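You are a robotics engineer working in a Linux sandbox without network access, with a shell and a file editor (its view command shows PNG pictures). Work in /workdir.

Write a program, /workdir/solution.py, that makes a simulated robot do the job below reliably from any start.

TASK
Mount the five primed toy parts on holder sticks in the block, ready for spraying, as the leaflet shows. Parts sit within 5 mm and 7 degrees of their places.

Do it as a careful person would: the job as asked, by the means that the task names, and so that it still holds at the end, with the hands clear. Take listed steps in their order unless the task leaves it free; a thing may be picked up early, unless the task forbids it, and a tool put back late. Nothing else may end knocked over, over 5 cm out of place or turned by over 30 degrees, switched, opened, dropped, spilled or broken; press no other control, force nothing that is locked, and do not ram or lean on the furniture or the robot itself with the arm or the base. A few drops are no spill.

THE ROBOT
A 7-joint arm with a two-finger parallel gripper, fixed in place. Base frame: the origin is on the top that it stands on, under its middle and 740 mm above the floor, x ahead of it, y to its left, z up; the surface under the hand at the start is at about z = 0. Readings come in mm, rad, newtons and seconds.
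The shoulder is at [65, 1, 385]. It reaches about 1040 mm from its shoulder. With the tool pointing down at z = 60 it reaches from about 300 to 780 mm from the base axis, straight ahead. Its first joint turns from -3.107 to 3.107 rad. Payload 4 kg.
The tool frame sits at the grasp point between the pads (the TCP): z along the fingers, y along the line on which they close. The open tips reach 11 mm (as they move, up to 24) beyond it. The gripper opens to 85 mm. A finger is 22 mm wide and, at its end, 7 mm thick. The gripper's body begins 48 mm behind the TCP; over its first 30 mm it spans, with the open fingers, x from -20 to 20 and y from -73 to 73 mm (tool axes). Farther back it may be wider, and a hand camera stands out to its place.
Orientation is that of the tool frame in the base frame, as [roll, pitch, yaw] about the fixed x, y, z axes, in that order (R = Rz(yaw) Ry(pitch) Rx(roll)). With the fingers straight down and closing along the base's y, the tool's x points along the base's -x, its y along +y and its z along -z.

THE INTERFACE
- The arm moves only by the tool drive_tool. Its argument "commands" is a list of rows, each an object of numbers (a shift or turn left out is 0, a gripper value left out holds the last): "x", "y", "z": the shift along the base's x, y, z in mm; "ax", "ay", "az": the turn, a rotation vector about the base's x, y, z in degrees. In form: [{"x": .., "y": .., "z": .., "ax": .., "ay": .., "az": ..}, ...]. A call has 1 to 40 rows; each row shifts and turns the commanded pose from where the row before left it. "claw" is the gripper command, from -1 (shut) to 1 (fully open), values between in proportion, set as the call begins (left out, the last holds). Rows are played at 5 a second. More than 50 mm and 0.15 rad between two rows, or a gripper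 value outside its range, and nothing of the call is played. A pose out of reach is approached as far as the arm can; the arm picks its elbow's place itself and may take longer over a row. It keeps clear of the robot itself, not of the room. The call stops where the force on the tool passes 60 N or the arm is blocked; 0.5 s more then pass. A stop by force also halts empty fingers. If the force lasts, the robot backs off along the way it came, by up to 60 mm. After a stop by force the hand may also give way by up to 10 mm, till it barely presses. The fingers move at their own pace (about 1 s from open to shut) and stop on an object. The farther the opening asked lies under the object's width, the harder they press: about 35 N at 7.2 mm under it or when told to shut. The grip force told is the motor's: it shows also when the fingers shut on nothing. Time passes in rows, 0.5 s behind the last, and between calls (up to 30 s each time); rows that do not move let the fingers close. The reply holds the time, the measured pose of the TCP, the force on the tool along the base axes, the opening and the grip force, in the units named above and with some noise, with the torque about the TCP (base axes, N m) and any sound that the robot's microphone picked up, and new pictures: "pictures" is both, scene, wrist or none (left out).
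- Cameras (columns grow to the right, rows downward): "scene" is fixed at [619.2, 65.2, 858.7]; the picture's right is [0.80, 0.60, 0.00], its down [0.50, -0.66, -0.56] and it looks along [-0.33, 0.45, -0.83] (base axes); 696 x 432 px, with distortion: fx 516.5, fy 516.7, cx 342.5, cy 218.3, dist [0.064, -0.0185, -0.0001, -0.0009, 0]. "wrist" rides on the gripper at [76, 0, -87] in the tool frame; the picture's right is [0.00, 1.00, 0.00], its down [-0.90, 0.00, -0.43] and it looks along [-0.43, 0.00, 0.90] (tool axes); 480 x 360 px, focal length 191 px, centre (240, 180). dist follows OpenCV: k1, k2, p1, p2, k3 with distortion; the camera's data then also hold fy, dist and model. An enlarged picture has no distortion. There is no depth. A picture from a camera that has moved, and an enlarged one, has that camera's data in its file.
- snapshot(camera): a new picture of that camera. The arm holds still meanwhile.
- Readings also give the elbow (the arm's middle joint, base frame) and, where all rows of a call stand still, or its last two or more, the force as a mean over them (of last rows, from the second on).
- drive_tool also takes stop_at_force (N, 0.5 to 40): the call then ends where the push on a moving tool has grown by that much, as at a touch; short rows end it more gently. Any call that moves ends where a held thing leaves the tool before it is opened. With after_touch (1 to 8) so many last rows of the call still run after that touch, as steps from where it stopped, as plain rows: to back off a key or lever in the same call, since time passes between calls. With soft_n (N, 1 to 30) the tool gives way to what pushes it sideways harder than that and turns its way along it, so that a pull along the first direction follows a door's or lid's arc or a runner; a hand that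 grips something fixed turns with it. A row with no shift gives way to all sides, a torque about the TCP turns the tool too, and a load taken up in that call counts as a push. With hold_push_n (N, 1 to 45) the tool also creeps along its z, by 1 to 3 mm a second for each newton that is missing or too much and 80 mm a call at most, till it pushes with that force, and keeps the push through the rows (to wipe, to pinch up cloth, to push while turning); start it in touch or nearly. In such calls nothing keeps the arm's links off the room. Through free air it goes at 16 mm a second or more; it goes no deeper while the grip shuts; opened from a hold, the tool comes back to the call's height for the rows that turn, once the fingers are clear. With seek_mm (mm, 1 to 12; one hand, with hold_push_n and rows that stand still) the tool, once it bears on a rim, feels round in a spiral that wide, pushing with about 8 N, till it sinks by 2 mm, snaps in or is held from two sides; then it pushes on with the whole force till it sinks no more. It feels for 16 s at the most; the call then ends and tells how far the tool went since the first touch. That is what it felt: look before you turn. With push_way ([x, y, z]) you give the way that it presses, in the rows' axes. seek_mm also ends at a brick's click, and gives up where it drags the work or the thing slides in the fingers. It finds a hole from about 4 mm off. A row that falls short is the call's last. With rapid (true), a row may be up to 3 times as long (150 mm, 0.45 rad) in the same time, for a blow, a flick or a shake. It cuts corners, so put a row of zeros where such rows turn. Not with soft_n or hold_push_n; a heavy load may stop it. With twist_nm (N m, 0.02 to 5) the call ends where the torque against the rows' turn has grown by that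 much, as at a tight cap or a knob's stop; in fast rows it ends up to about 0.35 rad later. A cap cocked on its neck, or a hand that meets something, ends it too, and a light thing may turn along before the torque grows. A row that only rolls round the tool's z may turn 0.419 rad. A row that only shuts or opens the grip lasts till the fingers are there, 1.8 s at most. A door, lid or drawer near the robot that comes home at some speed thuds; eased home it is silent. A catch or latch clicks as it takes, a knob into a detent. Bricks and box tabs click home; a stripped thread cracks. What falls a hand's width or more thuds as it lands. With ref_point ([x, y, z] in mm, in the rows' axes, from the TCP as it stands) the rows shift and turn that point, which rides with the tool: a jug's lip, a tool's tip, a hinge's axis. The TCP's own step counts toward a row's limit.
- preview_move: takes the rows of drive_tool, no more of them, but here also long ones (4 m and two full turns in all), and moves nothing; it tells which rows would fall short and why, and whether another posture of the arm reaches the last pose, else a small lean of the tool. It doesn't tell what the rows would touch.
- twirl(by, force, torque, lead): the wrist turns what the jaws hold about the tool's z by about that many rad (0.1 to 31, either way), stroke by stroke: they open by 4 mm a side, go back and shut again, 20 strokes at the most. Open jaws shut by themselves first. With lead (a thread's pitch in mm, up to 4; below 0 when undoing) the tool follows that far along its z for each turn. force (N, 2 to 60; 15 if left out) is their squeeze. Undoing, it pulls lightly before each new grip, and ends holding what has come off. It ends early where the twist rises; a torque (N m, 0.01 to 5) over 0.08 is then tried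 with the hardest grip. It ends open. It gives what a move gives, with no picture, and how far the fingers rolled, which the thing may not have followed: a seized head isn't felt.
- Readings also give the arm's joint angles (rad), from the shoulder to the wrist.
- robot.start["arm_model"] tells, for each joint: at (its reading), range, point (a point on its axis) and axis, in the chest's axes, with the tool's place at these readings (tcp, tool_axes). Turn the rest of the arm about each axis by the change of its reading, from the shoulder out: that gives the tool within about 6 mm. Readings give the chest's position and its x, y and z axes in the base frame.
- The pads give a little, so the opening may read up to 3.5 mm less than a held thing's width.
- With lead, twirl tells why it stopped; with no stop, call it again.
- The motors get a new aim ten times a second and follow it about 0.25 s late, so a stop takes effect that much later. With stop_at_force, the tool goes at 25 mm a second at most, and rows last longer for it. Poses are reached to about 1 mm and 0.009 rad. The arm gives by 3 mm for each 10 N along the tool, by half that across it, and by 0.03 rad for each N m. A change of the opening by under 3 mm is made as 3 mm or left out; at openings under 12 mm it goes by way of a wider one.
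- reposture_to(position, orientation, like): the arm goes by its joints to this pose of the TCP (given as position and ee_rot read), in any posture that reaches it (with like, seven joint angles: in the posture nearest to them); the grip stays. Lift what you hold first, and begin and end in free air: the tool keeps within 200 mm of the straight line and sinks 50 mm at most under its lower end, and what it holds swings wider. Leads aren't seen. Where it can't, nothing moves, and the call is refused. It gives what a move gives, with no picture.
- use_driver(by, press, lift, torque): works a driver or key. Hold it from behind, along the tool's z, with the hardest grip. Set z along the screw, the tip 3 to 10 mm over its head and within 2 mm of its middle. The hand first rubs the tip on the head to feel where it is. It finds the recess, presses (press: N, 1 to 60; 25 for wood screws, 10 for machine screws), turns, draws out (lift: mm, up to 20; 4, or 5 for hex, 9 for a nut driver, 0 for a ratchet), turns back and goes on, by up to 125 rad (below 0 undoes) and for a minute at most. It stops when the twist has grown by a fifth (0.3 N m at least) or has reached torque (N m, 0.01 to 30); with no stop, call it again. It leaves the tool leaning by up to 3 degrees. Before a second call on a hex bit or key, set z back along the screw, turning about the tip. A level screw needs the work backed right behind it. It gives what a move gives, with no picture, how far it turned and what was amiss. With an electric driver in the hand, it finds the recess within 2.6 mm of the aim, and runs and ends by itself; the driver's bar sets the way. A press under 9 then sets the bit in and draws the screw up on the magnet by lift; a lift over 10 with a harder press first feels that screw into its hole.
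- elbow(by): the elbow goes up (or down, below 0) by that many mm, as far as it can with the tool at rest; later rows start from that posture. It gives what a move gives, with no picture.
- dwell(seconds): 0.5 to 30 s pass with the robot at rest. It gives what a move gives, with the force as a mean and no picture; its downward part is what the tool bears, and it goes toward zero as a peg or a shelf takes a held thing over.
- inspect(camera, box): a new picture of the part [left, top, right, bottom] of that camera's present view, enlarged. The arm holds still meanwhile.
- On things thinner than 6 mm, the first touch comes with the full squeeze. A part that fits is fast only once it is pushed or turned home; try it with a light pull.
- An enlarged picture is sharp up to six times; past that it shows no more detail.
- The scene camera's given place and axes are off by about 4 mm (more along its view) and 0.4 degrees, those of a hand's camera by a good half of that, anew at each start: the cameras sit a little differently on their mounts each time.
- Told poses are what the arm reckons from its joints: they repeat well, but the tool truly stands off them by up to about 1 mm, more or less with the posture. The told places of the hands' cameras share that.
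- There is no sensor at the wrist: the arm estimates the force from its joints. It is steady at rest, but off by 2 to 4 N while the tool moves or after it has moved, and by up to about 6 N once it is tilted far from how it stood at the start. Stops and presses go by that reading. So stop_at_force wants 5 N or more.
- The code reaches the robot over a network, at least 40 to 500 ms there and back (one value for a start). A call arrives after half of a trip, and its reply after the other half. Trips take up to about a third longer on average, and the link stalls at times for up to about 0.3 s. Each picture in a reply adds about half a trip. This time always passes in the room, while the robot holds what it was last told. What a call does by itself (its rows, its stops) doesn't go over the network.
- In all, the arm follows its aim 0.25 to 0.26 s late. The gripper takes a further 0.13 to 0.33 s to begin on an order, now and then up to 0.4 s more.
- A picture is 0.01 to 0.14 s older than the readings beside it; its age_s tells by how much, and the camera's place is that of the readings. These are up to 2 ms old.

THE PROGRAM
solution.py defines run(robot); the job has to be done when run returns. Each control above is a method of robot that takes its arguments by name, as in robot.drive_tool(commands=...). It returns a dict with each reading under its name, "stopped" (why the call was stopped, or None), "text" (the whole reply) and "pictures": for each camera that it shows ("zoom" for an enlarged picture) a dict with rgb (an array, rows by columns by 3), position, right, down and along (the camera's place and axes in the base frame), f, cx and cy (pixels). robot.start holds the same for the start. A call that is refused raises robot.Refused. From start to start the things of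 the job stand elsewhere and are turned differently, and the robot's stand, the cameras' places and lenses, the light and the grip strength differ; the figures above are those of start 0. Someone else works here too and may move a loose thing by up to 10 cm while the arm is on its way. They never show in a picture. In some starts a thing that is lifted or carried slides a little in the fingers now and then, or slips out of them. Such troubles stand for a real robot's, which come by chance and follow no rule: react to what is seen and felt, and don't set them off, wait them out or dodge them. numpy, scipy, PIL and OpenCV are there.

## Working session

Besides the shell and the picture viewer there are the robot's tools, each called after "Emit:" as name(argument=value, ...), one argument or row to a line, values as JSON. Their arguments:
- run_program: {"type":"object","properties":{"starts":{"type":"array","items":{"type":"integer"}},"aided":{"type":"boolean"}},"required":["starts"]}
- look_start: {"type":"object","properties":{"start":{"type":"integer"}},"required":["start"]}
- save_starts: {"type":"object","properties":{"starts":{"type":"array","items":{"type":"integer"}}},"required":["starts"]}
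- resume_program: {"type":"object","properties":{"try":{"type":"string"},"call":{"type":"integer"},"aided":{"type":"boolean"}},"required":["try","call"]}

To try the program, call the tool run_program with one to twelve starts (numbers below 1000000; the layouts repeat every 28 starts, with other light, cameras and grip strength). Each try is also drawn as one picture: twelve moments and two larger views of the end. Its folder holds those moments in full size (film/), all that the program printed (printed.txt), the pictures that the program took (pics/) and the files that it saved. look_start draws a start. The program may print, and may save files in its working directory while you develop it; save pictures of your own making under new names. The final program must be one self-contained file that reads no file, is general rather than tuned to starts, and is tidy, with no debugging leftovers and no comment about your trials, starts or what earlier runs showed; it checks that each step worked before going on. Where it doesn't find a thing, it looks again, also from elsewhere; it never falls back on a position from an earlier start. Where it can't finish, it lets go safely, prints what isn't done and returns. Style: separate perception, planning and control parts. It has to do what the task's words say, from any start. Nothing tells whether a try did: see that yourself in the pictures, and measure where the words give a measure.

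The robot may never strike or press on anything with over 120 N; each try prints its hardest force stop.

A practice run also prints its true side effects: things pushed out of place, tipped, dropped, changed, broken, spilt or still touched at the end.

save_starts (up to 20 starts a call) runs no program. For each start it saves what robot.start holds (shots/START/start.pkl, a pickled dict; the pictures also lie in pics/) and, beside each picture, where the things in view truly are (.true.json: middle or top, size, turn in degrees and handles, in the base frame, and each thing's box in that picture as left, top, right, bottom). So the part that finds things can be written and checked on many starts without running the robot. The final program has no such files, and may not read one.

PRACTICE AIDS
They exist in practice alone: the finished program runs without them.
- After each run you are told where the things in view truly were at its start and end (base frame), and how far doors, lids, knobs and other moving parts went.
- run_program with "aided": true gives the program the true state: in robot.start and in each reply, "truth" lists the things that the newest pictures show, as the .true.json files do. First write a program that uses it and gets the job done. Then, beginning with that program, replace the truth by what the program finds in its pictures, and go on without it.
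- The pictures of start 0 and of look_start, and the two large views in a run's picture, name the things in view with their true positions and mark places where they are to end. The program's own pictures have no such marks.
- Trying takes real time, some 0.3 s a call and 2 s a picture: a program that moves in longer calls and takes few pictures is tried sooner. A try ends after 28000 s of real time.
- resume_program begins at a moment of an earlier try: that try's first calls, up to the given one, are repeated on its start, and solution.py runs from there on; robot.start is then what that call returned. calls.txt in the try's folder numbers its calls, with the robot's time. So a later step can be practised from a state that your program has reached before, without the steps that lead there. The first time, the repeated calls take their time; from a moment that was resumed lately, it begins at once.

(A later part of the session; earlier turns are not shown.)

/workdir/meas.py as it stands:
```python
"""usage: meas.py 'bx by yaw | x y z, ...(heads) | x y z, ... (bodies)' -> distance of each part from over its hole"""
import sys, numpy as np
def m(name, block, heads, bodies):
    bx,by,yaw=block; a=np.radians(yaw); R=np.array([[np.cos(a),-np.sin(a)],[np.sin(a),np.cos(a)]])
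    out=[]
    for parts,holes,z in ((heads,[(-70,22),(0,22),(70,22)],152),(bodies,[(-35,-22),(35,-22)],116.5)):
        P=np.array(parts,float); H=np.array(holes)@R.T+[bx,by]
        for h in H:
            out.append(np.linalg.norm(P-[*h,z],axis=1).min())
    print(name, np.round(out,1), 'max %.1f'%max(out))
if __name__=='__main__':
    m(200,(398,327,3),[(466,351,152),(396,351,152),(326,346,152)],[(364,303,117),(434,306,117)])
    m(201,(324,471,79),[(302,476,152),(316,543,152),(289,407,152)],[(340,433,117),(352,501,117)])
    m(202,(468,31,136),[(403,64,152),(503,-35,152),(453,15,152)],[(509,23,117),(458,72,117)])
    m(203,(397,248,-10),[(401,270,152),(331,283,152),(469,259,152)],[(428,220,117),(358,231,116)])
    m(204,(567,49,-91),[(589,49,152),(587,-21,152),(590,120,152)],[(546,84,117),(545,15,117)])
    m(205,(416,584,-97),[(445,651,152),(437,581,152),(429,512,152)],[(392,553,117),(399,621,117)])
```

View /workdir/runs/046_start223/film.png

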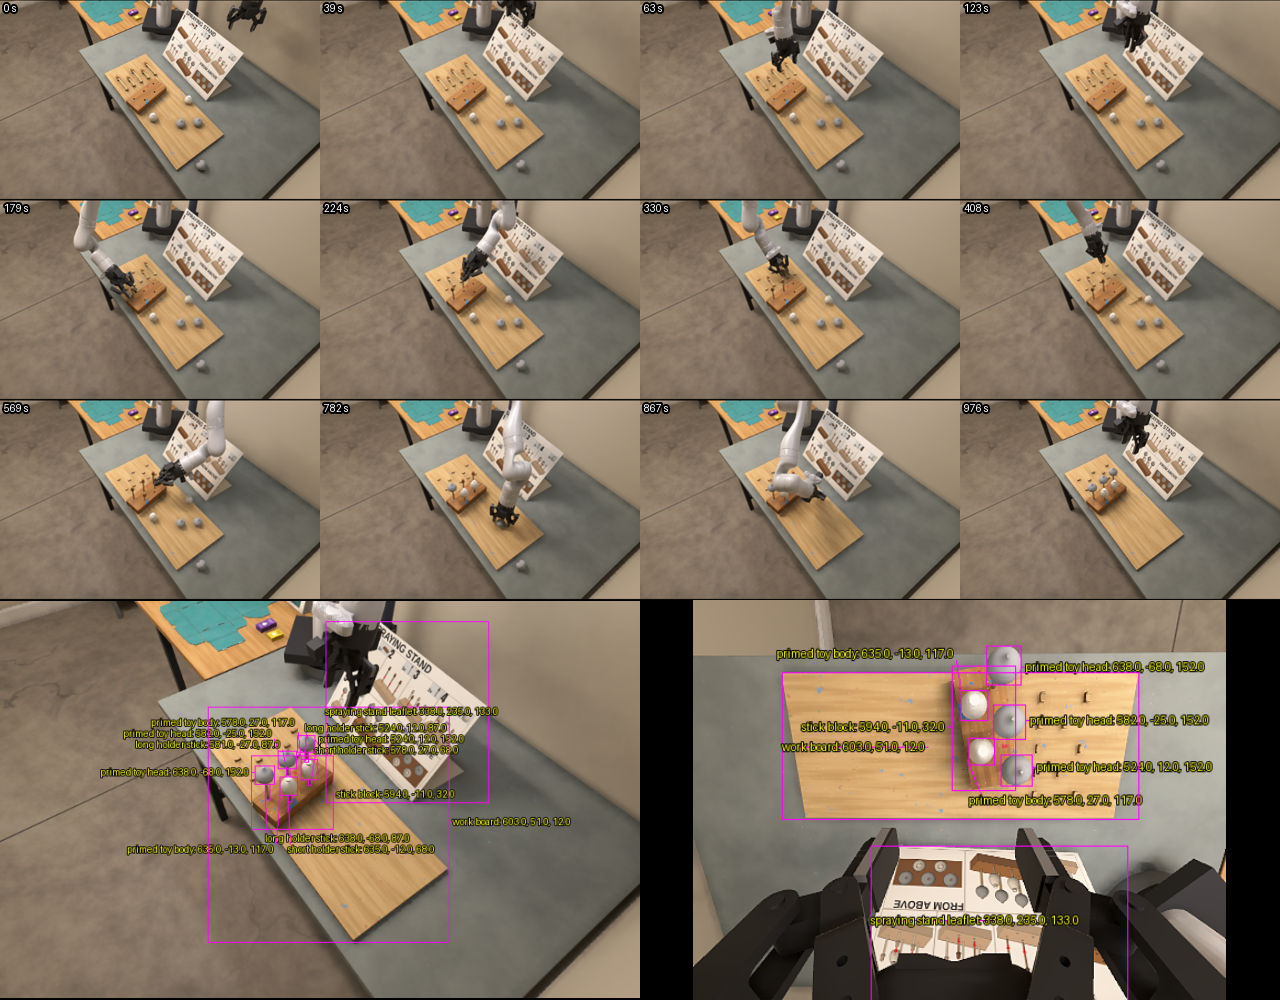

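Emit:
run_program(
  starts=[224,225,226,227,228,229],
)

```text
start 224: the program ran to its end; ended at 622 s after 435 calls; force stops 0; side effects: none; picture: runs/047_start224/film.png
truly, at the start (base frame, mm): stick block middle [275.0, 505.0, 32.0], turned -90.0 degrees; long holder stick middle [387.0, 252.0, 25.0], turned -180.0 degrees; long holder stick middle [291.0, 252.0, 25.0], turned -180.0 degrees; long holder stick middle [195.0, 252.0, 25.0], turned -180.0 degrees; short holder stick middle [339.0, 271.0, 25.0], turned -180.0 degrees; short holder stick middle [243.0, 271.0, 25.0], turned -180.0 degrees; primed toy head middle [417.0, 368.0, 34.0], turned 37.0 degrees; primed toy head middle [200.0, 697.0, 34.0], turned -168.0 degrees; primed toy head middle [152.0, 553.0, 34.0], turned -158.0 degrees; primed toy body middle [380.0, 582.0, 37.0], turned 163.0 degrees; primed toy body middle [375.0, 479.0, 37.0], turned -21.0 degrees
truly, at the end (base frame, mm): stick block middle [274.0, 505.0, 32.0], turned -89.0 degrees; long holder stick middle [295.0, 575.0, 87.0], turned -113.0 degrees; long holder stick middle [296.0, 505.0, 87.0], turned -65.0 degrees; long holder stick middle [297.0, 434.0, 87.0], turned -26.0 degrees; primed toy head middle [298.0, 433.0, 152.0], turned 46.0 degrees; primed toy head middle [296.0, 504.0, 152.0], turned -166.0 degrees; primed toy head middle [295.0, 575.0, 152.0], turned 173.0 degrees; primed toy body middle [252.0, 468.0, 116.0], turned 104.0 degrees; primed toy body middle [251.0, 539.0, 117.0], turned 120.0 degrees; work board middle [287.0, 462.0, 12.0], turned 90.0 degrees; spraying stand leaflet middle [-22.0, 452.0, 133.0], turned 90.0 degrees
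truly, parts that move: teal mailer right inner wall turns from 90 (shut) to 0 (open) degrees: 0 at the start, 0 to 0 on the way, 0 at the end
All five parts are mounted.

start 225: the program ran to its end; ended at 564 s after 432 calls; force stops 0; side effects: none; picture: runs/047_start225/film.png
truly, at the start (base frame, mm): stick block middle [390.0, 411.0, 32.0], turned -103.0 degrees; long holder stick middle [534.0, 199.0, 25.0], turned -180.0 degrees; long holder stick middle [438.0, 199.0, 25.0], turned -180.0 degrees; long holder stick middle [342.0, 198.0, 25.0], turned -180.0 degrees; short holder stick middle [486.0, 218.0, 25.0], turned -180.0 degrees; short holder stick middle [390.0, 218.0, 25.0], turned -180.0 degrees; primed toy head middle [438.0, 574.0, 34.0], turned -31.0 degrees; primed toy head middle [568.0, 744.0, 34.0], turned -122.0 degrees; primed toy head middle [525.0, 445.0, 34.0], turned -73.0 degrees; primed toy body middle [395.0, 674.0, 37.0], turned -139.0 degrees; primed toy body middle [518.0, 538.0, 37.0], turned 78.0 degrees; spraying stand leaflet middle [163.0, 581.0, 133.0], turned 88.0 degrees; work board middle [433.0, 409.0, 12.0], turned 90.0 degrees
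truly, at the end (base frame, mm): stick block middle [390.0, 411.0, 32.0], turned -103.0 degrees; long holder stick middle [412.0, 406.0, 87.0], turned -135.0 degrees; long holder stick middle [427.0, 474.0, 87.0], turned -135.0 degrees; long holder stick middle [396.0, 338.0, 87.0], turned -155.0 degrees; primed toy head middle [411.0, 406.0, 152.0], turned 0.0 degrees; primed toy head middle [396.0, 337.0, 152.0], turned -71.0 degrees; primed toy head middle [427.0, 474.0, 152.0], turned -63.0 degrees; primed toy body middle [376.0, 450.0, 117.0], turned 172.0 degrees; primed toy body middle [361.0, 382.0, 117.0], turned 87.0 degrees; work board middle [433.0, 409.0, 12.0], turned 90.0 degrees; spraying stand leaflet middle [163.0, 581.0, 133.0], turned 88.0 degrees
All five parts are mounted.

start 226: the program ran to its end; ended at 632 s after 433 calls; force stops 0; side effects: none; picture: runs/047_start226/film.png
truly, at the start (base frame, mm): stick block middle [409.0, 469.0, 32.0], turned 87.0 degrees; long holder stick middle [529.0, 253.0, 25.0], turned 177.0 degrees; long holder stick middle [434.0, 257.0, 25.0], turned 177.0 degrees; long holder stick middle [338.0, 262.0, 25.0], turned 177.0 degrees; short holder stick middle [482.0, 274.0, 25.0], turned 177.0 degrees; short holder stick middle [386.0, 278.0, 25.0], turned 177.0 degrees; primed toy head middle [520.0, 516.0, 34.0], turned -37.0 degrees; primed toy head middle [567.0, 758.0, 34.0], turned -154.0 degrees; primed toy head middle [308.0, 542.0, 34.0], turned -98.0 degrees; primed toy body middle [419.0, 791.0, 37.0], turned 1.0 degrees; primed toy body middle [307.0, 454.0, 37.0], turned 13.0 degrees; work board middle [439.0, 467.0, 12.0], turned 87.0 degrees
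truly, at the end (base frame, mm): stick block middle [409.0, 469.0, 32.0], turned 87.0 degrees; long holder stick middle [387.0, 470.0, 87.0], turned -85.0 degrees; long holder stick middle [390.0, 540.0, 87.0], turned -85.0 degrees; long holder stick middle [384.0, 400.0, 87.0], turned -75.0 degrees; short holder stick middle [432.0, 503.0, 68.0], turned -35.0 degrees; short holder stick middle [429.0, 433.0, 68.0], turned -39.0 degrees; primed toy head middle [390.0, 539.0, 152.0], turned -37.0 degrees; primed toy head middle [384.0, 400.0, 152.0], turned 157.0 degrees; primed toy head middle [387.0, 470.0, 152.0], turned -148.0 degrees; primed toy body middle [429.0, 433.0, 117.0], turned 41.0 degrees; primed toy body middle [432.0, 503.0, 117.0], turned 34.0 degrees; work board middle [439.0, 467.0, 12.0], turned 87.0 degrees; spraying stand leaflet middle [157.0, 591.0, 133.0], turned 92.0 degrees
All five parts are mounted.

start 227: the program ran to its end; ended at 738 s after 534 calls; force stops 0; side effects: none; picture: runs/047_start227/film.png
truly, at the start (base frame, mm): stick block middle [504.0, -43.0, 32.0], turned 94.0 degrees; long holder stick middle [767.0, -78.0, 25.0], turned -135.0 degrees; long holder stick middle [699.0, -146.0, 25.0], turned -135.0 degrees; long holder stick middle [632.0, -214.0, 25.0], turned -135.0 degrees; short holder stick middle [720.0, -99.0, 25.0], turned -135.0 degrees; short holder stick middle [652.0, -167.0, 25.0], turned -135.0 degrees; primed toy head middle [515.0, 234.0, 34.0], turned 168.0 degrees; primed toy head middle [368.0, 291.0, 34.0], turned -31.0 degrees; primed toy head middle [617.0, 98.0, 34.0], turned 159.0 degrees; primed toy body middle [301.0, 181.0, 37.0], turned -20.0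 degrees; primed toy body middle [377.0, 398.0, 17.0], turned -114.0 degrees; spraying stand leaflet middle [353.0, -240.0, 133.0], turned 141.0 degrees; work board middle [548.0, 0.0, 12.0], turned 135.0 degrees
truly, at the end (base frame, mm): stick block middle [497.0, -71.0, 32.0], turned 94.0 degrees; long holder stick middle [475.0, -72.0, 87.0], turned 148.0 degrees; long holder stick middle [481.0, -142.0, 87.0], turned 140.0 degrees; long holder stick middle [470.0, -3.0, 87.0], turned 145.0 degrees; short holder stick middle [517.0, -34.0, 68.0], turned 85.0 degrees; short holder stick middle [522.0, -104.0, 68.0], turned 76.0 degrees; primed toy head middle [475.0, -71.0, 152.0], turned 151.0 degrees; primed toy head middle [470.0, -2.0, 152.0], turned -21.0 degrees; primed toy head middle [481.0, -142.0, 152.0], turned 144.0 degrees; primed toy body middle [522.0, -104.0, 117.0], turned -51.0 degrees; primed toy body middle [517.0, -34.0, 117.0], turned -113.0 degrees; spraying stand leaflet middle [353.0, -240.0, 133.0], turned 141.0 degrees; work board middle [548.0, -1.0, 12.0], turned 135.0 degrees
Trouble: a block isn't where it was
Trouble: a move fell short (stopped in row 8: the held thing left the tool; the commanded pose is now the measured one)
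Trouble: the head has left the fingers
A head sits askew.
All five parts are mounted.

start 228: the program ran to its end; ended at 748 s after 454 calls; force stops 0; side effects: none; picture: runs/047_start228/film.png
truly, at the start (base frame, mm): stick block middle [398.0, 327.0, 32.0], turned 3.0 degrees; long holder stick middle [479.0, 173.0, 25.0], turned 179.0 degrees; long holder stick middle [383.0, 175.0, 25.0], turned 179.0 degrees; long holder stick middle [287.0, 177.0, 25.0], turned 179.0 degrees; short holder stick middle [431.0, 193.0, 25.0], turned 179.0 degrees; short holder stick middle [335.0, 195.0, 25.0], turned 179.0 degrees; primed toy head middle [256.0, 611.0, 34.0], turned 165.0 degrees; primed toy head middle [368.0, 420.0, 34.0], turned -3.0 degrees; primed toy head middle [372.0, 675.0, 34.0], turned -16.0 degrees; primed toy body middle [469.0, 474.0, 37.0], turned 74.0 degrees; primed toy body middle [284.0, 512.0, 37.0], turned -87.0 degrees
truly, at the end (base frame, mm): stick block middle [398.0, 327.0, 32.0], turned 3.0 degrees; long holder stick middle [467.0, 352.0, 87.0], turned 175.0 degrees; long holder stick middle [397.0, 349.0, 87.0], turned 175.0 degrees; long holder stick middle [327.0, 346.0, 87.0], turned -154.0 degrees; short holder stick middle [434.0, 306.0, 68.0], turned -65.0 degrees; short holder stick middle [364.0, 303.0, 68.0], turned -74.0 degrees; primed toy head middle [466.0, 352.0, 152.0], turned 135.0 degrees; primed toy head middle [396.0, 349.0, 152.0], turned 57.0 degrees; primed toy head middle [326.0, 346.0, 152.0], turned -66.0 degrees; primed toy body middle [434.0, 306.0, 117.0], turned 124.0 degrees; primed toy body middle [364.0, 302.0, 117.0], turned -39.0 degrees; work board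 middle [383.0, 385.0, 12.0], turned 89.0 degrees; spraying stand leaflet middle [78.0, 385.0, 133.0], turned 101.0 degrees
Trouble: the long stick has left the fingers
All five parts are mounted.

start 229: the program ran to its end; ended at 631 s after 415 calls; force stops 0; side effects: none; picture: runs/047_start229/film.png
truly, at the start (base frame, mm): stick block middle [324.0, 471.0, 32.0], turned 79.0 degrees; long holder stick middle [479.0, 269.0, 25.0], turned -180.0 degrees; long holder stick middle [383.0, 268.0, 25.0], turned -180.0 degrees; long holder stick middle [287.0, 268.0, 25.0], turned -180.0 degrees; short holder stick middle [431.0, 288.0, 25.0], turned -180.0 degrees; short holder stick middle [335.0, 287.0, 25.0], turned -180.0 degrees; primed toy head middle [514.0, 528.0, 34.0], turned 12.0 degrees; primed toy head middle [438.0, 450.0, 34.0], turned 156.0 degrees; primed toy head middle [385.0, 653.0, 34.0], turned 145.0 degrees; primed toy body middle [507.0, 786.0, 37.0], turned -96.0 degrees; primed toy body middle [383.0, 726.0, 37.0], turned 28.0 degrees
truly, at the end (base frame, mm): stick block middle [324.0, 471.0, 32.0], turned 79.0 degrees; long holder stick middle [302.0, 475.0, 87.0], turned -125.0 degrees; long holder stick middle [316.0, 544.0, 87.0], turned -45.0 degrees; long holder stick middle [289.0, 406.0, 87.0], turned -5.0 degrees; short holder stick middle [352.0, 501.0, 68.0], turned -44.0 degrees; short holder stick middle [339.0, 432.0, 68.0], turned -45.0 degrees; primed toy head middle [315.0, 543.0, 152.0], turned -8.0 degrees; primed toy head middle [302.0, 474.0, 152.0], turned 117.0 degrees; primed toy head middle [289.0, 407.0, 152.0], turned 145.0 degrees; primed toy body middle [339.0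, 432.0, 117.0], turned -25.0 degrees; primed toy body middle [353.0, 501.0, 117.0], turned 158.0 degrees; work board middle [378.0, 478.0, 12.0], turned 90.0 degrees; spraying stand leaflet middle [97.0, 578.0, 133.0], turned 85.0 degrees
All five parts are mounted.
```

```bash
cd /workdir; python3 - <<'EOF'
from meas import m
m(224,(274,505,-89),[(298,433,152),(296,504,152),(295,575,152)],[(252,468,116),(251,539,117)])
m(225,(390,411,-103),[(411,406,152),(396,337,152),(427,474,152)],[(376,450,117),(361,382,117)])
m(226,(409,469,87),[(390,539,152),(384,400,152),(387,470,152)],[(429,433,117),(432,503,117)])
m(227,(497,-71,94),[(475,-71,152),(470,-2,152),(481,-142,152)],[(522,-104,117),(517,-34,117)])
m(228,(398,327,3),[(466,352,152),(396,349,152),(326,346,152)],[(434,306,117),(364,302,117)])
m(229,(324,471,79),[(315,543,152),(302,474,152),(289,407,152)],[(339,432,117),(353,501,117)])
EOF
md5sum solution.py sol.py runs/047_start229/solution.py runs/046_start218/solution.py; cat runs/047_start227/printed.txt; head -60 runs/047_start227/calls.txt | cut -c1-140
```

```text
224 [0.4 1.4 2.5 0.9 1.8] max 2.5
225 [0.3 0.4 0.9 0.7 0.6] max 0.9
226 [0.7 0.2 1.3 0.5 1. ] max 1.3
227 [1.1 1.5 0.7 0.9 0.9] max 1.5
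228 [1.2 0.8 1.  1.3 1. ] max 1.3
229 [0.5 1.3 1.2 0.7 0.9] max 1.3
0f9a7dd0cea30f9883de79f606f48aef  solution.py
0f9a7dd0cea30f9883de79f606f48aef  sol.py
0f9a7dd0cea30f9883de79f606f48aef  runs/047_start229/solution.py
0f9a7dd0cea30f9883de79f606f48aef  runs/046_start218/solution.py
Trouble: a block isn't where it was
Trouble: a move fell short (stopped in row 8: the held thing left the tool; the commanded pose is now the measured one)
Trouble: the head has left the fingers
A head sits askew.
All five parts are mounted.
1 1.4 s drive_tool
2 1.4 s snapshot
3 6.3 s reposture_to
4 6.3 s snapshot
5 6.4 s snapshot
6 8.8 s reposture_to
7 8.9 s snapshot
8 11.4 s reposture_to
9 11.4 s snapshot
10 26.8 s inspect
11 29.9 s reposture_to
12 29.9 s inspect
13 35.0 s reposture_to
14 38.4 s reposture_to
15 38.5 s inspect
16 44.0 s reposture_to
17 44.0 s inspect
18 46.3 s drive_tool
19 49.0 s reposture_to
20 49.1 s inspect
21 49.2 s inspect
22 49.3 s inspect
23 49.4 s inspect
24 49.5 s inspect
25 49.6 s inspect
26 62.6 s inspect
27 67.1 s inspect
28 74.1 s inspect
29 78.8 s inspect
30 81.2 s inspect
31 83.8 s inspect
32 91.7 s inspect
33 97.4 s inspect
34 110.2 s drive_tool
35 115.6 s reposture_to
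36 115.7 s snapshot
37 115.8 s inspect
38 115.9 s inspect
39 116.0 s inspect
40 117.5 s drive_tool
41 119.8 s drive_tool
42 120.8 s drive_tool
43 122.1 s drive_tool
44 123.6 s drive_tool
45 125.4 s drive_tool
46 125.4 s inspect
47 125.5 s inspect
48 129.9 s reposture_to
49 133.2 s reposture_to
50 137.7 s reposture_to
51 138.8 s reposture_to
52 138.9 s snapshot
53 139.0 s inspect
54 139.2 s snapshot
55 139.2 s inspect
56 141.3 s drive_tool
57 141.4 s inspect
58 141.5 s inspect
59 142.8 s drive_tool
60 143.7 s drive_tool
```

View /workdir/runs/047_start227/film.png

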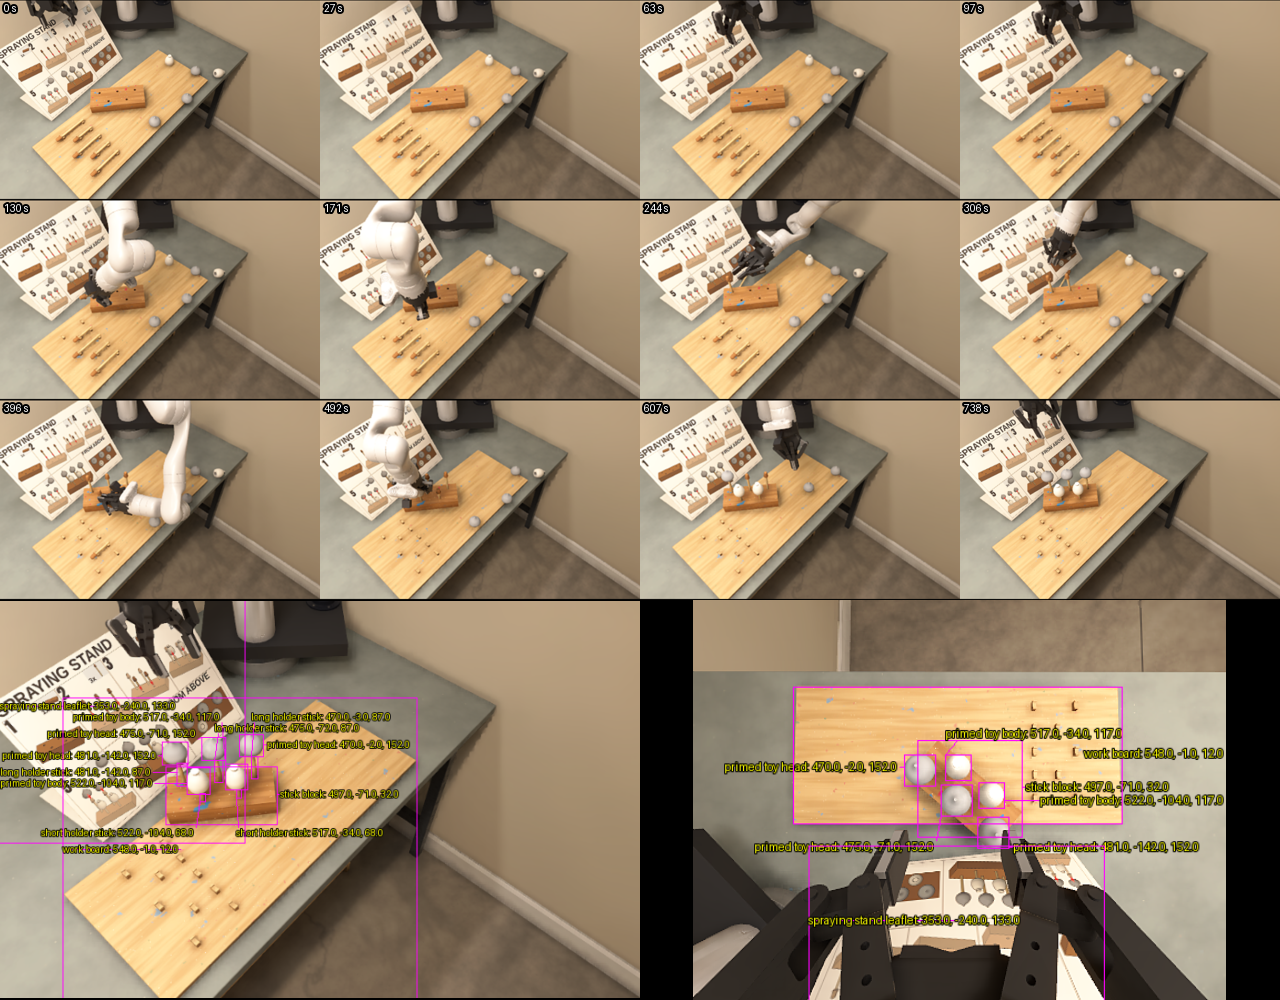

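View /workdir/runs/047_start224/film.png

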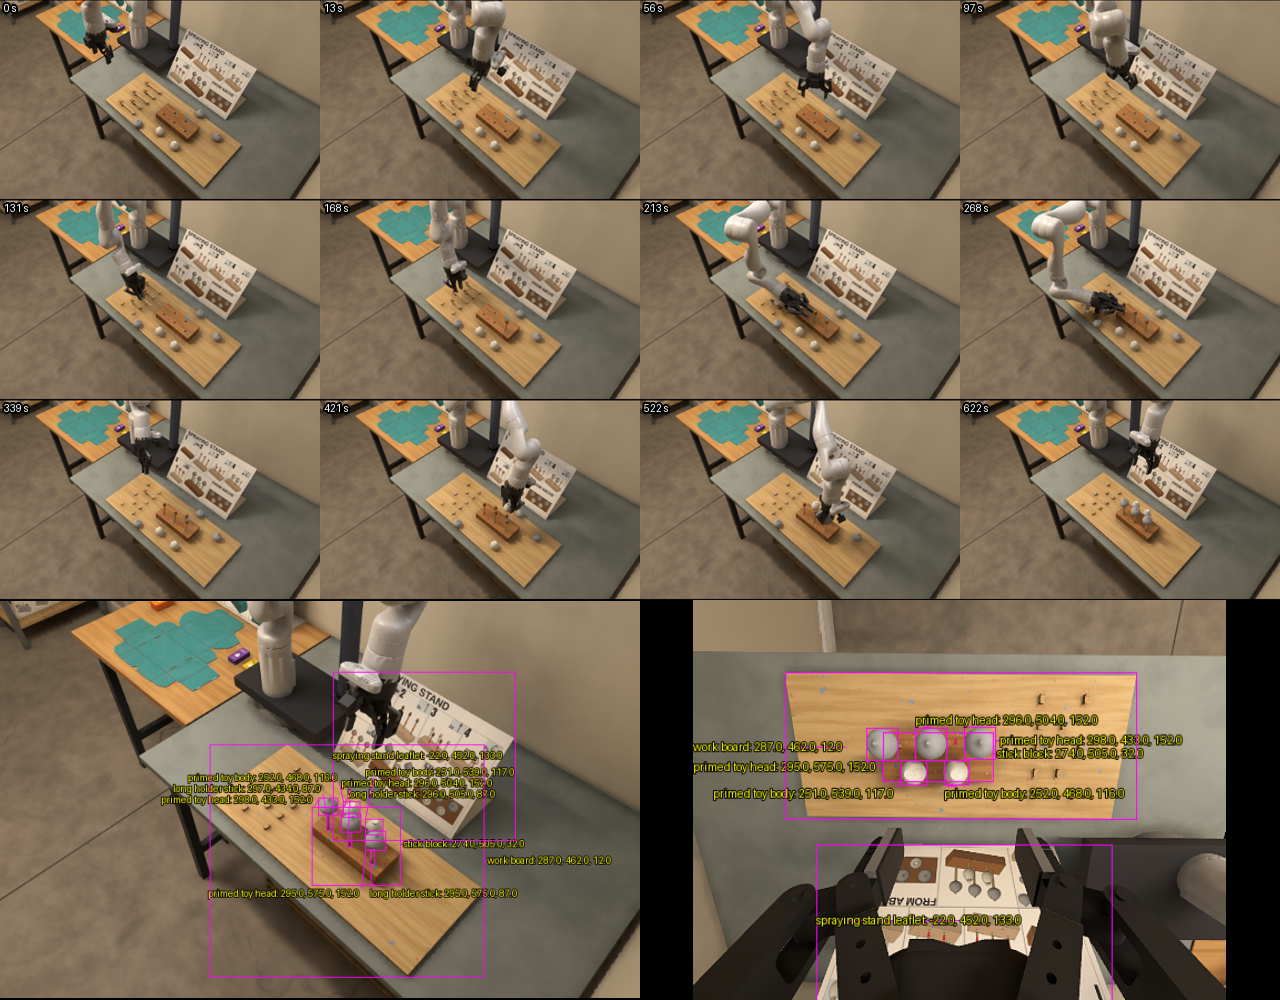

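```bash
cd /workdir; cat pm.py; sed -n 60,130p runs/047_start227/calls.txt | tr '\n' ';' | cut -c1-2200; echo; ls runs/047_start227/pics | grep png | sed -n 20,70p | tr '\n' ' '; ls runs/047_start227/film
```

```text
"""pm.py RUN name lo hi [cols] [w] : montage of the program's pictures lo..hi"""
import sys,glob,os,cv2,numpy as np
run,name,lo,hi=sys.argv[1],sys.argv[2],int(sys.argv[3]),int(sys.argv[4]); cols=int(sys.argv[5]) if len(sys.argv)>5 else 6; w=int(sys.argv[6]) if len(sys.argv)>6 else 300
pics=sorted((int(os.path.basename(p).split('_')[0]),p) for p in glob.glob(f'/workdir/runs/{run}/pics/*.png'))
ims=[]
for n,p in pics:
    if lo<=n<=hi:
        im=cv2.resize(cv2.imread(p),(w,int(w*.7)),interpolation=cv2.INTER_AREA); cv2.putText(im,str(n),(3,16),0,.6,(255,255,0),2); ims.append(im)
while len(ims)%cols: ims.append(ims[0]*0)
cv2.imwrite(f'/workdir/my/{name}.png',np.vstack([np.hstack(ims[i:i+cols]) for i in range(0,len(ims),cols)]))
60 143.7 s drive_tool;61 144.7 s drive_tool;62 146.6 s drive_tool;63 148.4 s drive_tool;64 148.4 s inspect;65 148.5 s inspect;66 150.4 s drive_tool;67 151.5 s drive_tool;68 151.6 s inspect;69 151.7 s inspect;70 159.1 s drive_tool;71 164.3 s reposture_to;72 166.3 s reposture_to;73 166.3 s snapshot;74 166.4 s inspect;75 167.3 s drive_tool;76 170.6 s reposture_to;77 174.8 s reposture_to;78 174.9 s inspect;79 174.9 s inspect;80 175.1 s inspect;81 175.1 s inspect;82 175.2 s inspect;83 175.3 s inspect;84 178.1 s inspect;85 178.3 s inspect;86 192.2 s drive_tool;87 197.8 s reposture_to;88 199.7 s reposture_to;89 199.7 s snapshot;90 199.8 s inspect;91 200.0 s inspect;92 200.1 s inspect;93 201.4 s drive_tool;94 203.7 s drive_tool;95 204.7 s drive_tool;96 205.6 s drive_tool;97 206.6 s drive_tool;98 207.9 s drive_tool;99 209.3 s drive_tool;100 210.7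 s drive_tool;101 210.7 s inspect;102 210.8 s inspect;103 215.4 s reposture_to;104 217.6 s reposture_to;105 221.2 s reposture_to;106 223.2 s reposture_to;107 223.3 s snapshot;108 223.4 s inspect;109 223.5 s inspect;110 223.6 s inspect;111 225.8 s drive_tool;112 225.8 s inspect;113 225.9 s inspect;114 227.2 s drive_tool;115 228.1 s drive_tool;116 229.1 s drive_tool;117 231.1 s drive_tool;118 232.8 s drive_tool;119 232.9 s inspect;120 233.0 s inspect;121 234.6 s drive_tool;122 236.0 s drive_tool;123 236.1 s inspect;124 236.1 s inspect;125 244.3 s drive_tool;126 246.7 s reposture_to;127 250.1 s reposture_to;128 254.9 s reposture_to;129 257.0 s reposture_to;130 257.1 s snapshot;

034_zoom.png 036_zoom.png 037_zoom.png 039_zoom.png 040_zoom.png 042_zoom.png 047_wrist.png 048_zoom.png 049_zoom.png 050_zoom.png 059_zoom.png 060_zoom.png 067_wrist.png 068_zoom.png 069_wrist.png 070_zoom.png 072_zoom.png 073_zoom.png 080_zoom.png 081_zoom.png 084_zoom.png 085_zoom.png 090_wrist.png 091_zoom.png 096_zoom.png 097_zoom.png 098_zoom.png 099_zoom.png 100_zoom.png 101_zoom.png 102_zoom.png 103_zoom.png 108_wrist.png 109_zoom.png 110_zoom.png 111_zoom.png 121_zoom.png 122_zoom.png 128_wrist.png 129_zoom.png 130_zoom.png 131_zoom.png 133_zoom.png 134_zoom.png 141_zoom.png 142_zoom.png 145_zoom.png 146_zoom.png 153_wrist.png 154_zoom.png 156_zoom.png 00_0s.png
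01_27s.png
02_63s.png
03_97s.png
04_130s.png
05_171s.png
06_244s.png
07_306s.png
08_396s.png
09_492s.png
10_607s.png
11_738s.png
```

```bash
cd /workdir; python3 pm.py 047_start227 b227 67 91 4 400
```

```text
(no output)
```

View /workdir/my/b227.png

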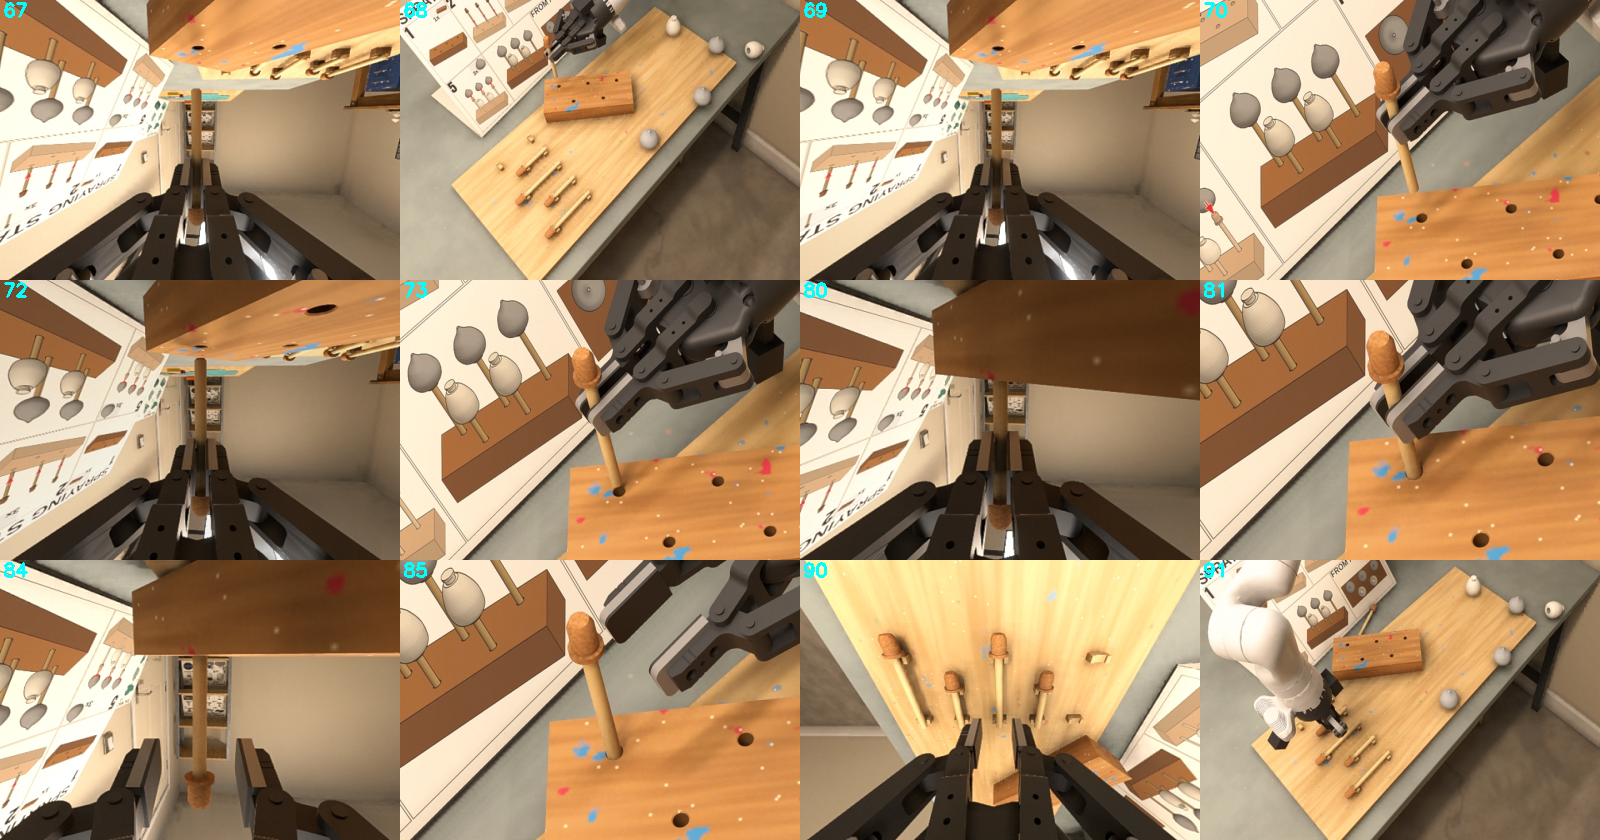

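```bash
cd /workdir; python3 pm.py 047_start227 b227b 91 103 3 530; cat runs/047_start227/pics/085_zoom.json | head -c 900; echo; cat runs/047_start227/pics/084_zoom.json | head -c 900; echo; cat runs/047_start227/pics/090_wrist.json | head -c 900; ls runs/047_start227
```

```text
{"position": [1105.7, 74.7, 836.6], "right": [0.0637, 0.998, 0.0], "down": [0.806, -0.0515, -0.5897], "along": [-0.5885, 0.0376, -0.8076], "f": 3239.7, "cx": 1120.8, "cy": 400.3, "age_s": 0.085}
{"position": [391.3, 0.0, 57.2], "right": [0.7681, 0.6403, -0.0075], "down": [-0.1128, 0.1469, 0.9827], "along": [0.6303, -0.754, 0.1851], "f": 333.4, "cx": 244.4, "cy": 187.0, "age_s": 0.076}
{"position": [760.3, -204.9, 166.9], "right": [-0.7092, -0.705, -0.0012], "down": [-0.573, 0.5755, 0.5836], "along": [-0.4107, 0.4146, -0.8121], "f": 191.0, "cx": 240.0, "cy": 180.0, "age_s": 0.072}calls.txt
film
film.png
pics
printed.txt
solution.py
```

View /workdir/my/b227b.png

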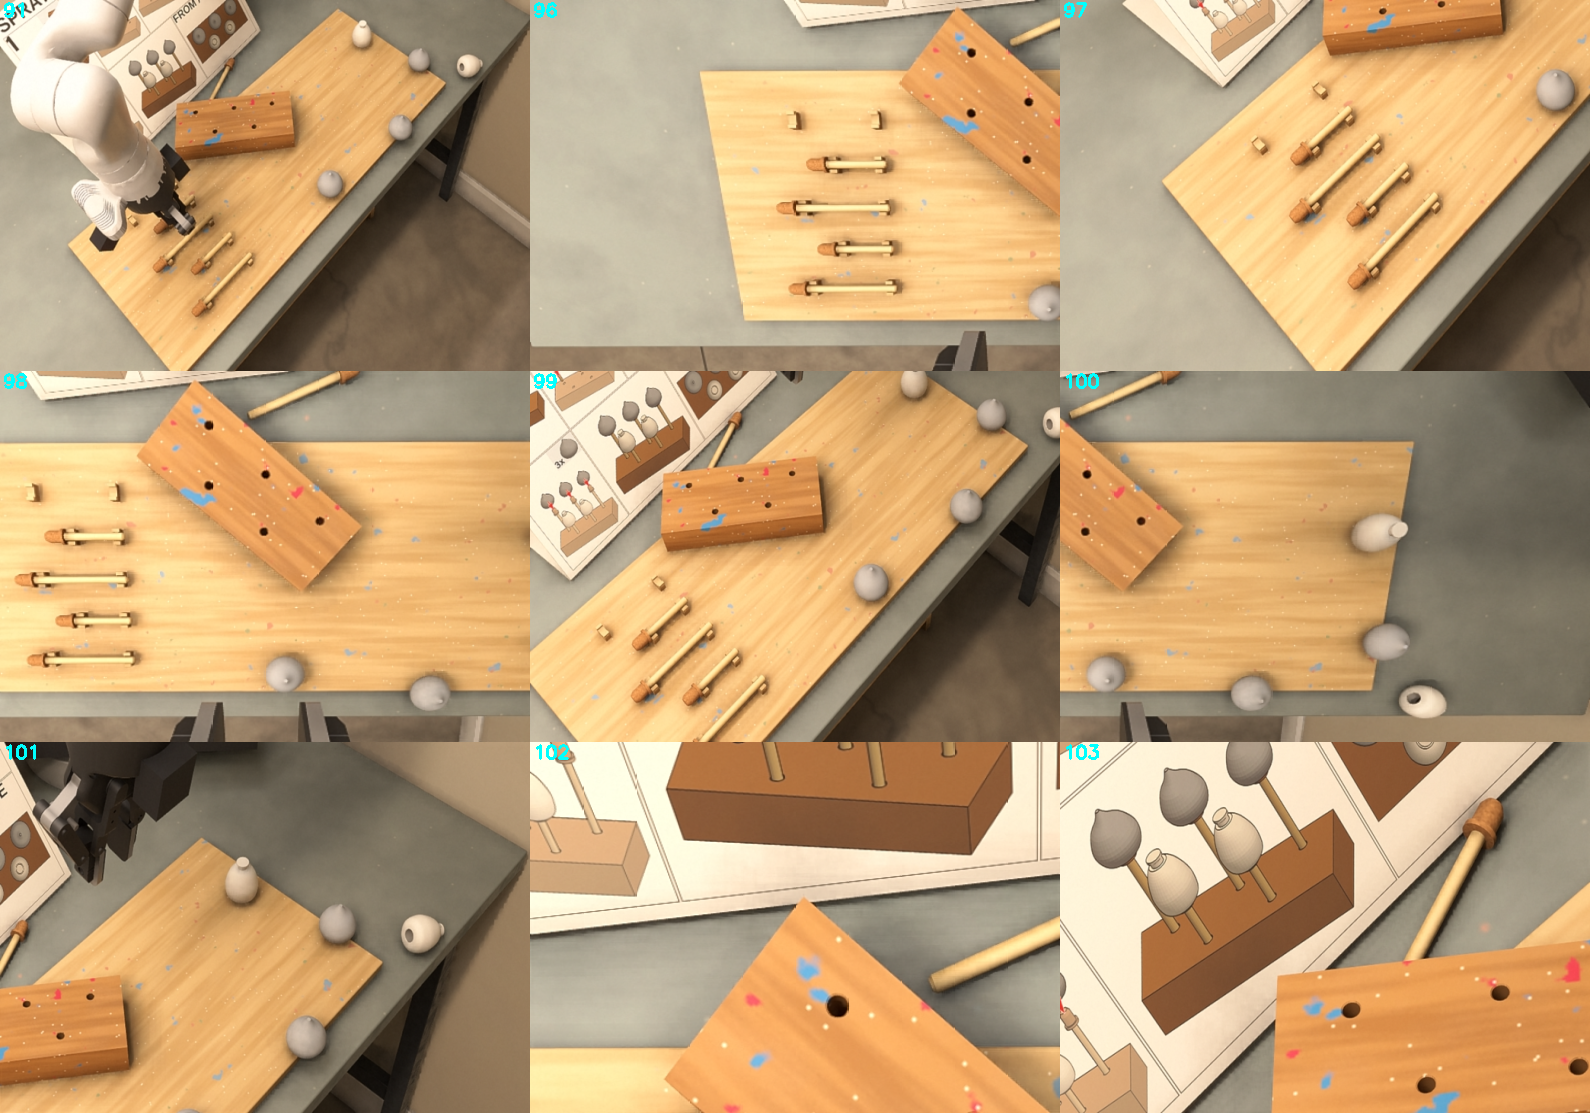

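```bash
cd /workdir; cp solution.py final_solution.py; cat > solution.py <<'EOF'
def run(robot):
    print(robot.start["text"][:900])
    print(robot.start["joint angles"], robot.start["position"], robot.start["opening"])
    robot.snapshot(camera="scene")
EOF
```

```text
(no output)
```

Emit:
resume_program(
  try="047_start227",
  call=70,
)

```text
start 227: the program ran to its end; ended at 159 s after 1 calls; force stops 0; side effects: none; picture: runs/048_start227/film.png
truly, at the start (base frame, mm): stick block middle [504.0, -43.0, 32.0], turned 94.0 degrees; long holder stick middle [767.0, -78.0, 25.0], turned -135.0 degrees; long holder stick middle [699.0, -146.0, 25.0], turned -135.0 degrees; long holder stick middle [632.0, -214.0, 25.0], turned -135.0 degrees; short holder stick middle [720.0, -99.0, 25.0], turned -135.0 degrees; short holder stick middle [652.0, -167.0, 25.0], turned -135.0 degrees; primed toy head middle [515.0, 234.0, 34.0], turned 168.0 degrees; primed toy head middle [368.0, 291.0, 34.0], turned -31.0 degrees; primed toy head middle [617.0, 98.0, 34.0], turned 159.0 degrees; primed toy body middle [301.0, 181.0, 37.0], turned -20.0 degrees; primed toy body middle [377.0, 398.0, 17.0], turned -114.0 degrees; spraying stand leaflet middle [353.0, -240.0, 133.0], turned 141.0 degrees; work board middle [548.0, 0.0, 12.0], turned 135.0 degrees
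truly, at the end (base frame, mm): stick block middle [504.0, -43.0, 32.0], turned 93.0 degrees; long holder stick middle [767.0, -78.0, 25.0], turned -135.0 degrees; long holder stick middle [699.0, -146.0, 25.0], turned -135.0 degrees; long holder stick middle [486.0, -114.0, 87.0], turned 144.0 degrees; short holder stick middle [720.0, -99.0, 25.0], turned -135.0 degrees; short holder stick middle [652.0, -167.0, 25.0], turned -135.0 degrees; primed toy head middle [515.0, 234.0, 34.0], turned 168.0 degrees; primed toy head middle [368.0, 291.0, 34.0], turned -31.0 degrees; primed toy head middle [617.0, 98.0, 34.0], turned 159.0 degrees; primed toy body middle [301.0, 181.0, 37.0], turned -20.0 degrees; primed toy body middle [377.0, 398.0, 17.0], turned -114.0 degrees; work board middle [548.0, 0.0, 12.0], turned 135.0 degrees; spraying stand leaflet middle [353.0, -240.0, 133.0], turned 141.0 degrees
time_s: 159.1
position: [457.3, -79.4, 108.1]
ee_rot: [-3.11, 1.313, 2.295]
force: [2.5, 0.7, 0.3]
mean force: [2.51, 0.66, 0.27]
ft_torque: [0.07, 0.22, -0.37]
opening: 25.5
grasp_force: 0.0
joint angles: [0.578, 1.398, -0.052, 2.274, 1.765, 1.445, -0.518]
elbow: [410.1, 221.9, 457.8]
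joints allow a turn about the tool's z of: [2.618, -3.665]
chest position: [0.1, -0.0, 384.8]
chest axes: [[1.0, 0.0, 0.0], [0.0, 1.0, 0.0], [0.0, 0.0, 1.0]]
[0.578, 1.398, -0.052, 2.274, 1.765, 1.445, -0.518] [457.3, -79.4, 108.1] 25.5
```

Emit:
resume_program(
  try="047_start227",
  call=71,
)

```text
start 227: the program ran to its end; ended at 164 s after 1 calls; force stops 0; side effects: none; picture: runs/049_start227/film.png
truly, at the start (base frame, mm): stick block middle [504.0, -43.0, 32.0], turned 94.0 degrees; long holder stick middle [767.0, -78.0, 25.0], turned -135.0 degrees; long holder stick middle [699.0, -146.0, 25.0], turned -135.0 degrees; long holder stick middle [632.0, -214.0, 25.0], turned -135.0 degrees; short holder stick middle [720.0, -99.0, 25.0], turned -135.0 degrees; short holder stick middle [652.0, -167.0, 25.0], turned -135.0 degrees; primed toy head middle [515.0, 234.0, 34.0], turned 168.0 degrees; primed toy head middle [368.0, 291.0, 34.0], turned -31.0 degrees; primed toy head middle [617.0, 98.0, 34.0], turned 159.0 degrees; primed toy body middle [301.0, 181.0, 37.0], turned -20.0 degrees; primed toy body middle [377.0, 398.0, 17.0], turned -114.0 degrees; spraying stand leaflet middle [353.0, -240.0, 133.0], turned 141.0 degrees; work board middle [548.0, 0.0, 12.0], turned 135.0 degrees
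truly, at the end (base frame, mm): stick block middle [497.0, -71.0, 32.0], turned 94.0 degrees; long holder stick middle [767.0, -78.0, 25.0], turned -135.0 degrees; long holder stick middle [699.0, -146.0, 25.0], turned -135.0 degrees; long holder stick middle [383.0, -112.0, 7.0], turned 63.0 degrees; short holder stick middle [720.0, -99.0, 25.0], turned -135.0 degrees; short holder stick middle [652.0, -167.0, 25.0], turned -135.0 degrees; primed toy head middle [515.0, 234.0, 34.0], turned 168.0 degrees; primed toy head middle [368.0, 291.0, 34.0], turned -31.0 degrees; primed toy head middle [617.0, 98.0, 34.0], turned 159.0 degrees; primed toy body middle [301.0, 181.0, 37.0], turned -20.0 degrees; primed toy body middle [377.0, 398.0, 17.0], turned -114.0 degrees; work board middle [548.0, -1.0, 12.0], turned 135.0 degrees; spraying stand leaflet middle [353.0, -240.0, 133.0], turned 141.0 degrees
time_s: 164.3
position: [551.1, -124.8, 139.9]
ee_rot: [2.707, 0.264, -0.534]
force: [-1.3, 1.8, 0.1]
ft_torque: [-0.22, 0.09, 0.34]
opening: 25.5
grasp_force: 0.0
joint angles: [-0.08, 1.054, 0.003, 1.133, 0.283, 1.388, -0.506]
elbow: [424.0, -35.0, 593.0]
chest position: [0.1, -0.0, 384.8]
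chest axes: [[1.0, 0.0, 0.0], [0.0, 1.0, 0.0], [0.0, 0.0, 1.0]]
[-0.08, 1.054, 0.003, 1.133, 0.283, 1.388, -0.506] [551.1, -124.8, 139.9] 25.5
```

Emit:
resume_program(
  try="047_start227",
  call=72,
)

```text
start 227: the program ran to its end; ended at 166 s after 1 calls; force stops 0; side effects: none; picture: runs/050_start227/film.png
truly, at the start (base frame, mm): stick block middle [504.0, -43.0, 32.0], turned 94.0 degrees; long holder stick middle [767.0, -78.0, 25.0], turned -135.0 degrees; long holder stick middle [699.0, -146.0, 25.0], turned -135.0 degrees; long holder stick middle [632.0, -214.0, 25.0], turned -135.0 degrees; short holder stick middle [720.0, -99.0, 25.0], turned -135.0 degrees; short holder stick middle [652.0, -167.0, 25.0], turned -135.0 degrees; primed toy head middle [515.0, 234.0, 34.0], turned 168.0 degrees; primed toy head middle [368.0, 291.0, 34.0], turned -31.0 degrees; primed toy head middle [617.0, 98.0, 34.0], turned 159.0 degrees; primed toy body middle [301.0, 181.0, 37.0], turned -20.0 degrees; primed toy body middle [377.0, 398.0, 17.0], turned -114.0 degrees; spraying stand leaflet middle [353.0, -240.0, 133.0], turned 141.0 degrees; work board middle [548.0, 0.0, 12.0], turned 135.0 degrees
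truly, at the end (base frame, mm): stick block middle [497.0, -71.0, 32.0], turned 94.0 degrees; long holder stick middle [767.0, -78.0, 25.0], turned -135.0 degrees; long holder stick middle [699.0, -146.0, 25.0], turned -135.0 degrees; long holder stick middle [383.0, -112.0, 7.0], turned 63.0 degrees; short holder stick middle [720.0, -99.0, 25.0], turned -135.0 degrees; short holder stick middle [652.0, -167.0, 25.0], turned -135.0 degrees; primed toy head middle [515.0, 234.0, 34.0], turned 168.0 degrees; primed toy head middle [368.0, 291.0, 34.0], turned -31.0 degrees; primed toy head middle [617.0, 98.0, 34.0], turned 159.0 degrees; primed toy body middle [301.0, 181.0, 37.0], turned -20.0 degrees; primed toy body middle [377.0, 398.0, 17.0], turned -114.0 degrees; work board middle [548.0, -1.0, 12.0], turned 135.0 degrees; spraying stand leaflet middle [353.0, -240.0, 133.0], turned 141.0 degrees
time_s: 166.3
position: [696.4, -141.2, 94.8]
ee_rot: [-3.14, 0.178, -0.789]
force: [-1.0, 2.6, 0.7]
ft_torque: [-0.39, 0.13, 0.0]
opening: 25.5
grasp_force: 0.0
joint angles: [-0.26, 1.278, 0.009, 0.641, -0.101, 1.379, -0.497]
elbow: [448.0, -109.0, 506.0]
chest position: [0.1, -0.0, 384.8]
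chest axes: [[1.0, -0.0001, 0.0], [0.0001, 1.0, 0.0], [0.0, 0.0, 1.0]]
[-0.26, 1.278, 0.009, 0.641, -0.101, 1.379, -0.497] [696.4, -141.2, 94.8] 25.5
```

```bash
cd /workdir; cp final_solution.py solution.py; md5sum solution.py; ls shots | tr '\n' ' '
```

```text
0f9a7dd0cea30f9883de79f606f48aef  solution.py
0 1 10 11 12 13 14 15 16 17 18 19 2 20 21 22 23 24 25 26 27 3 4 5 6 7 8 9 
```

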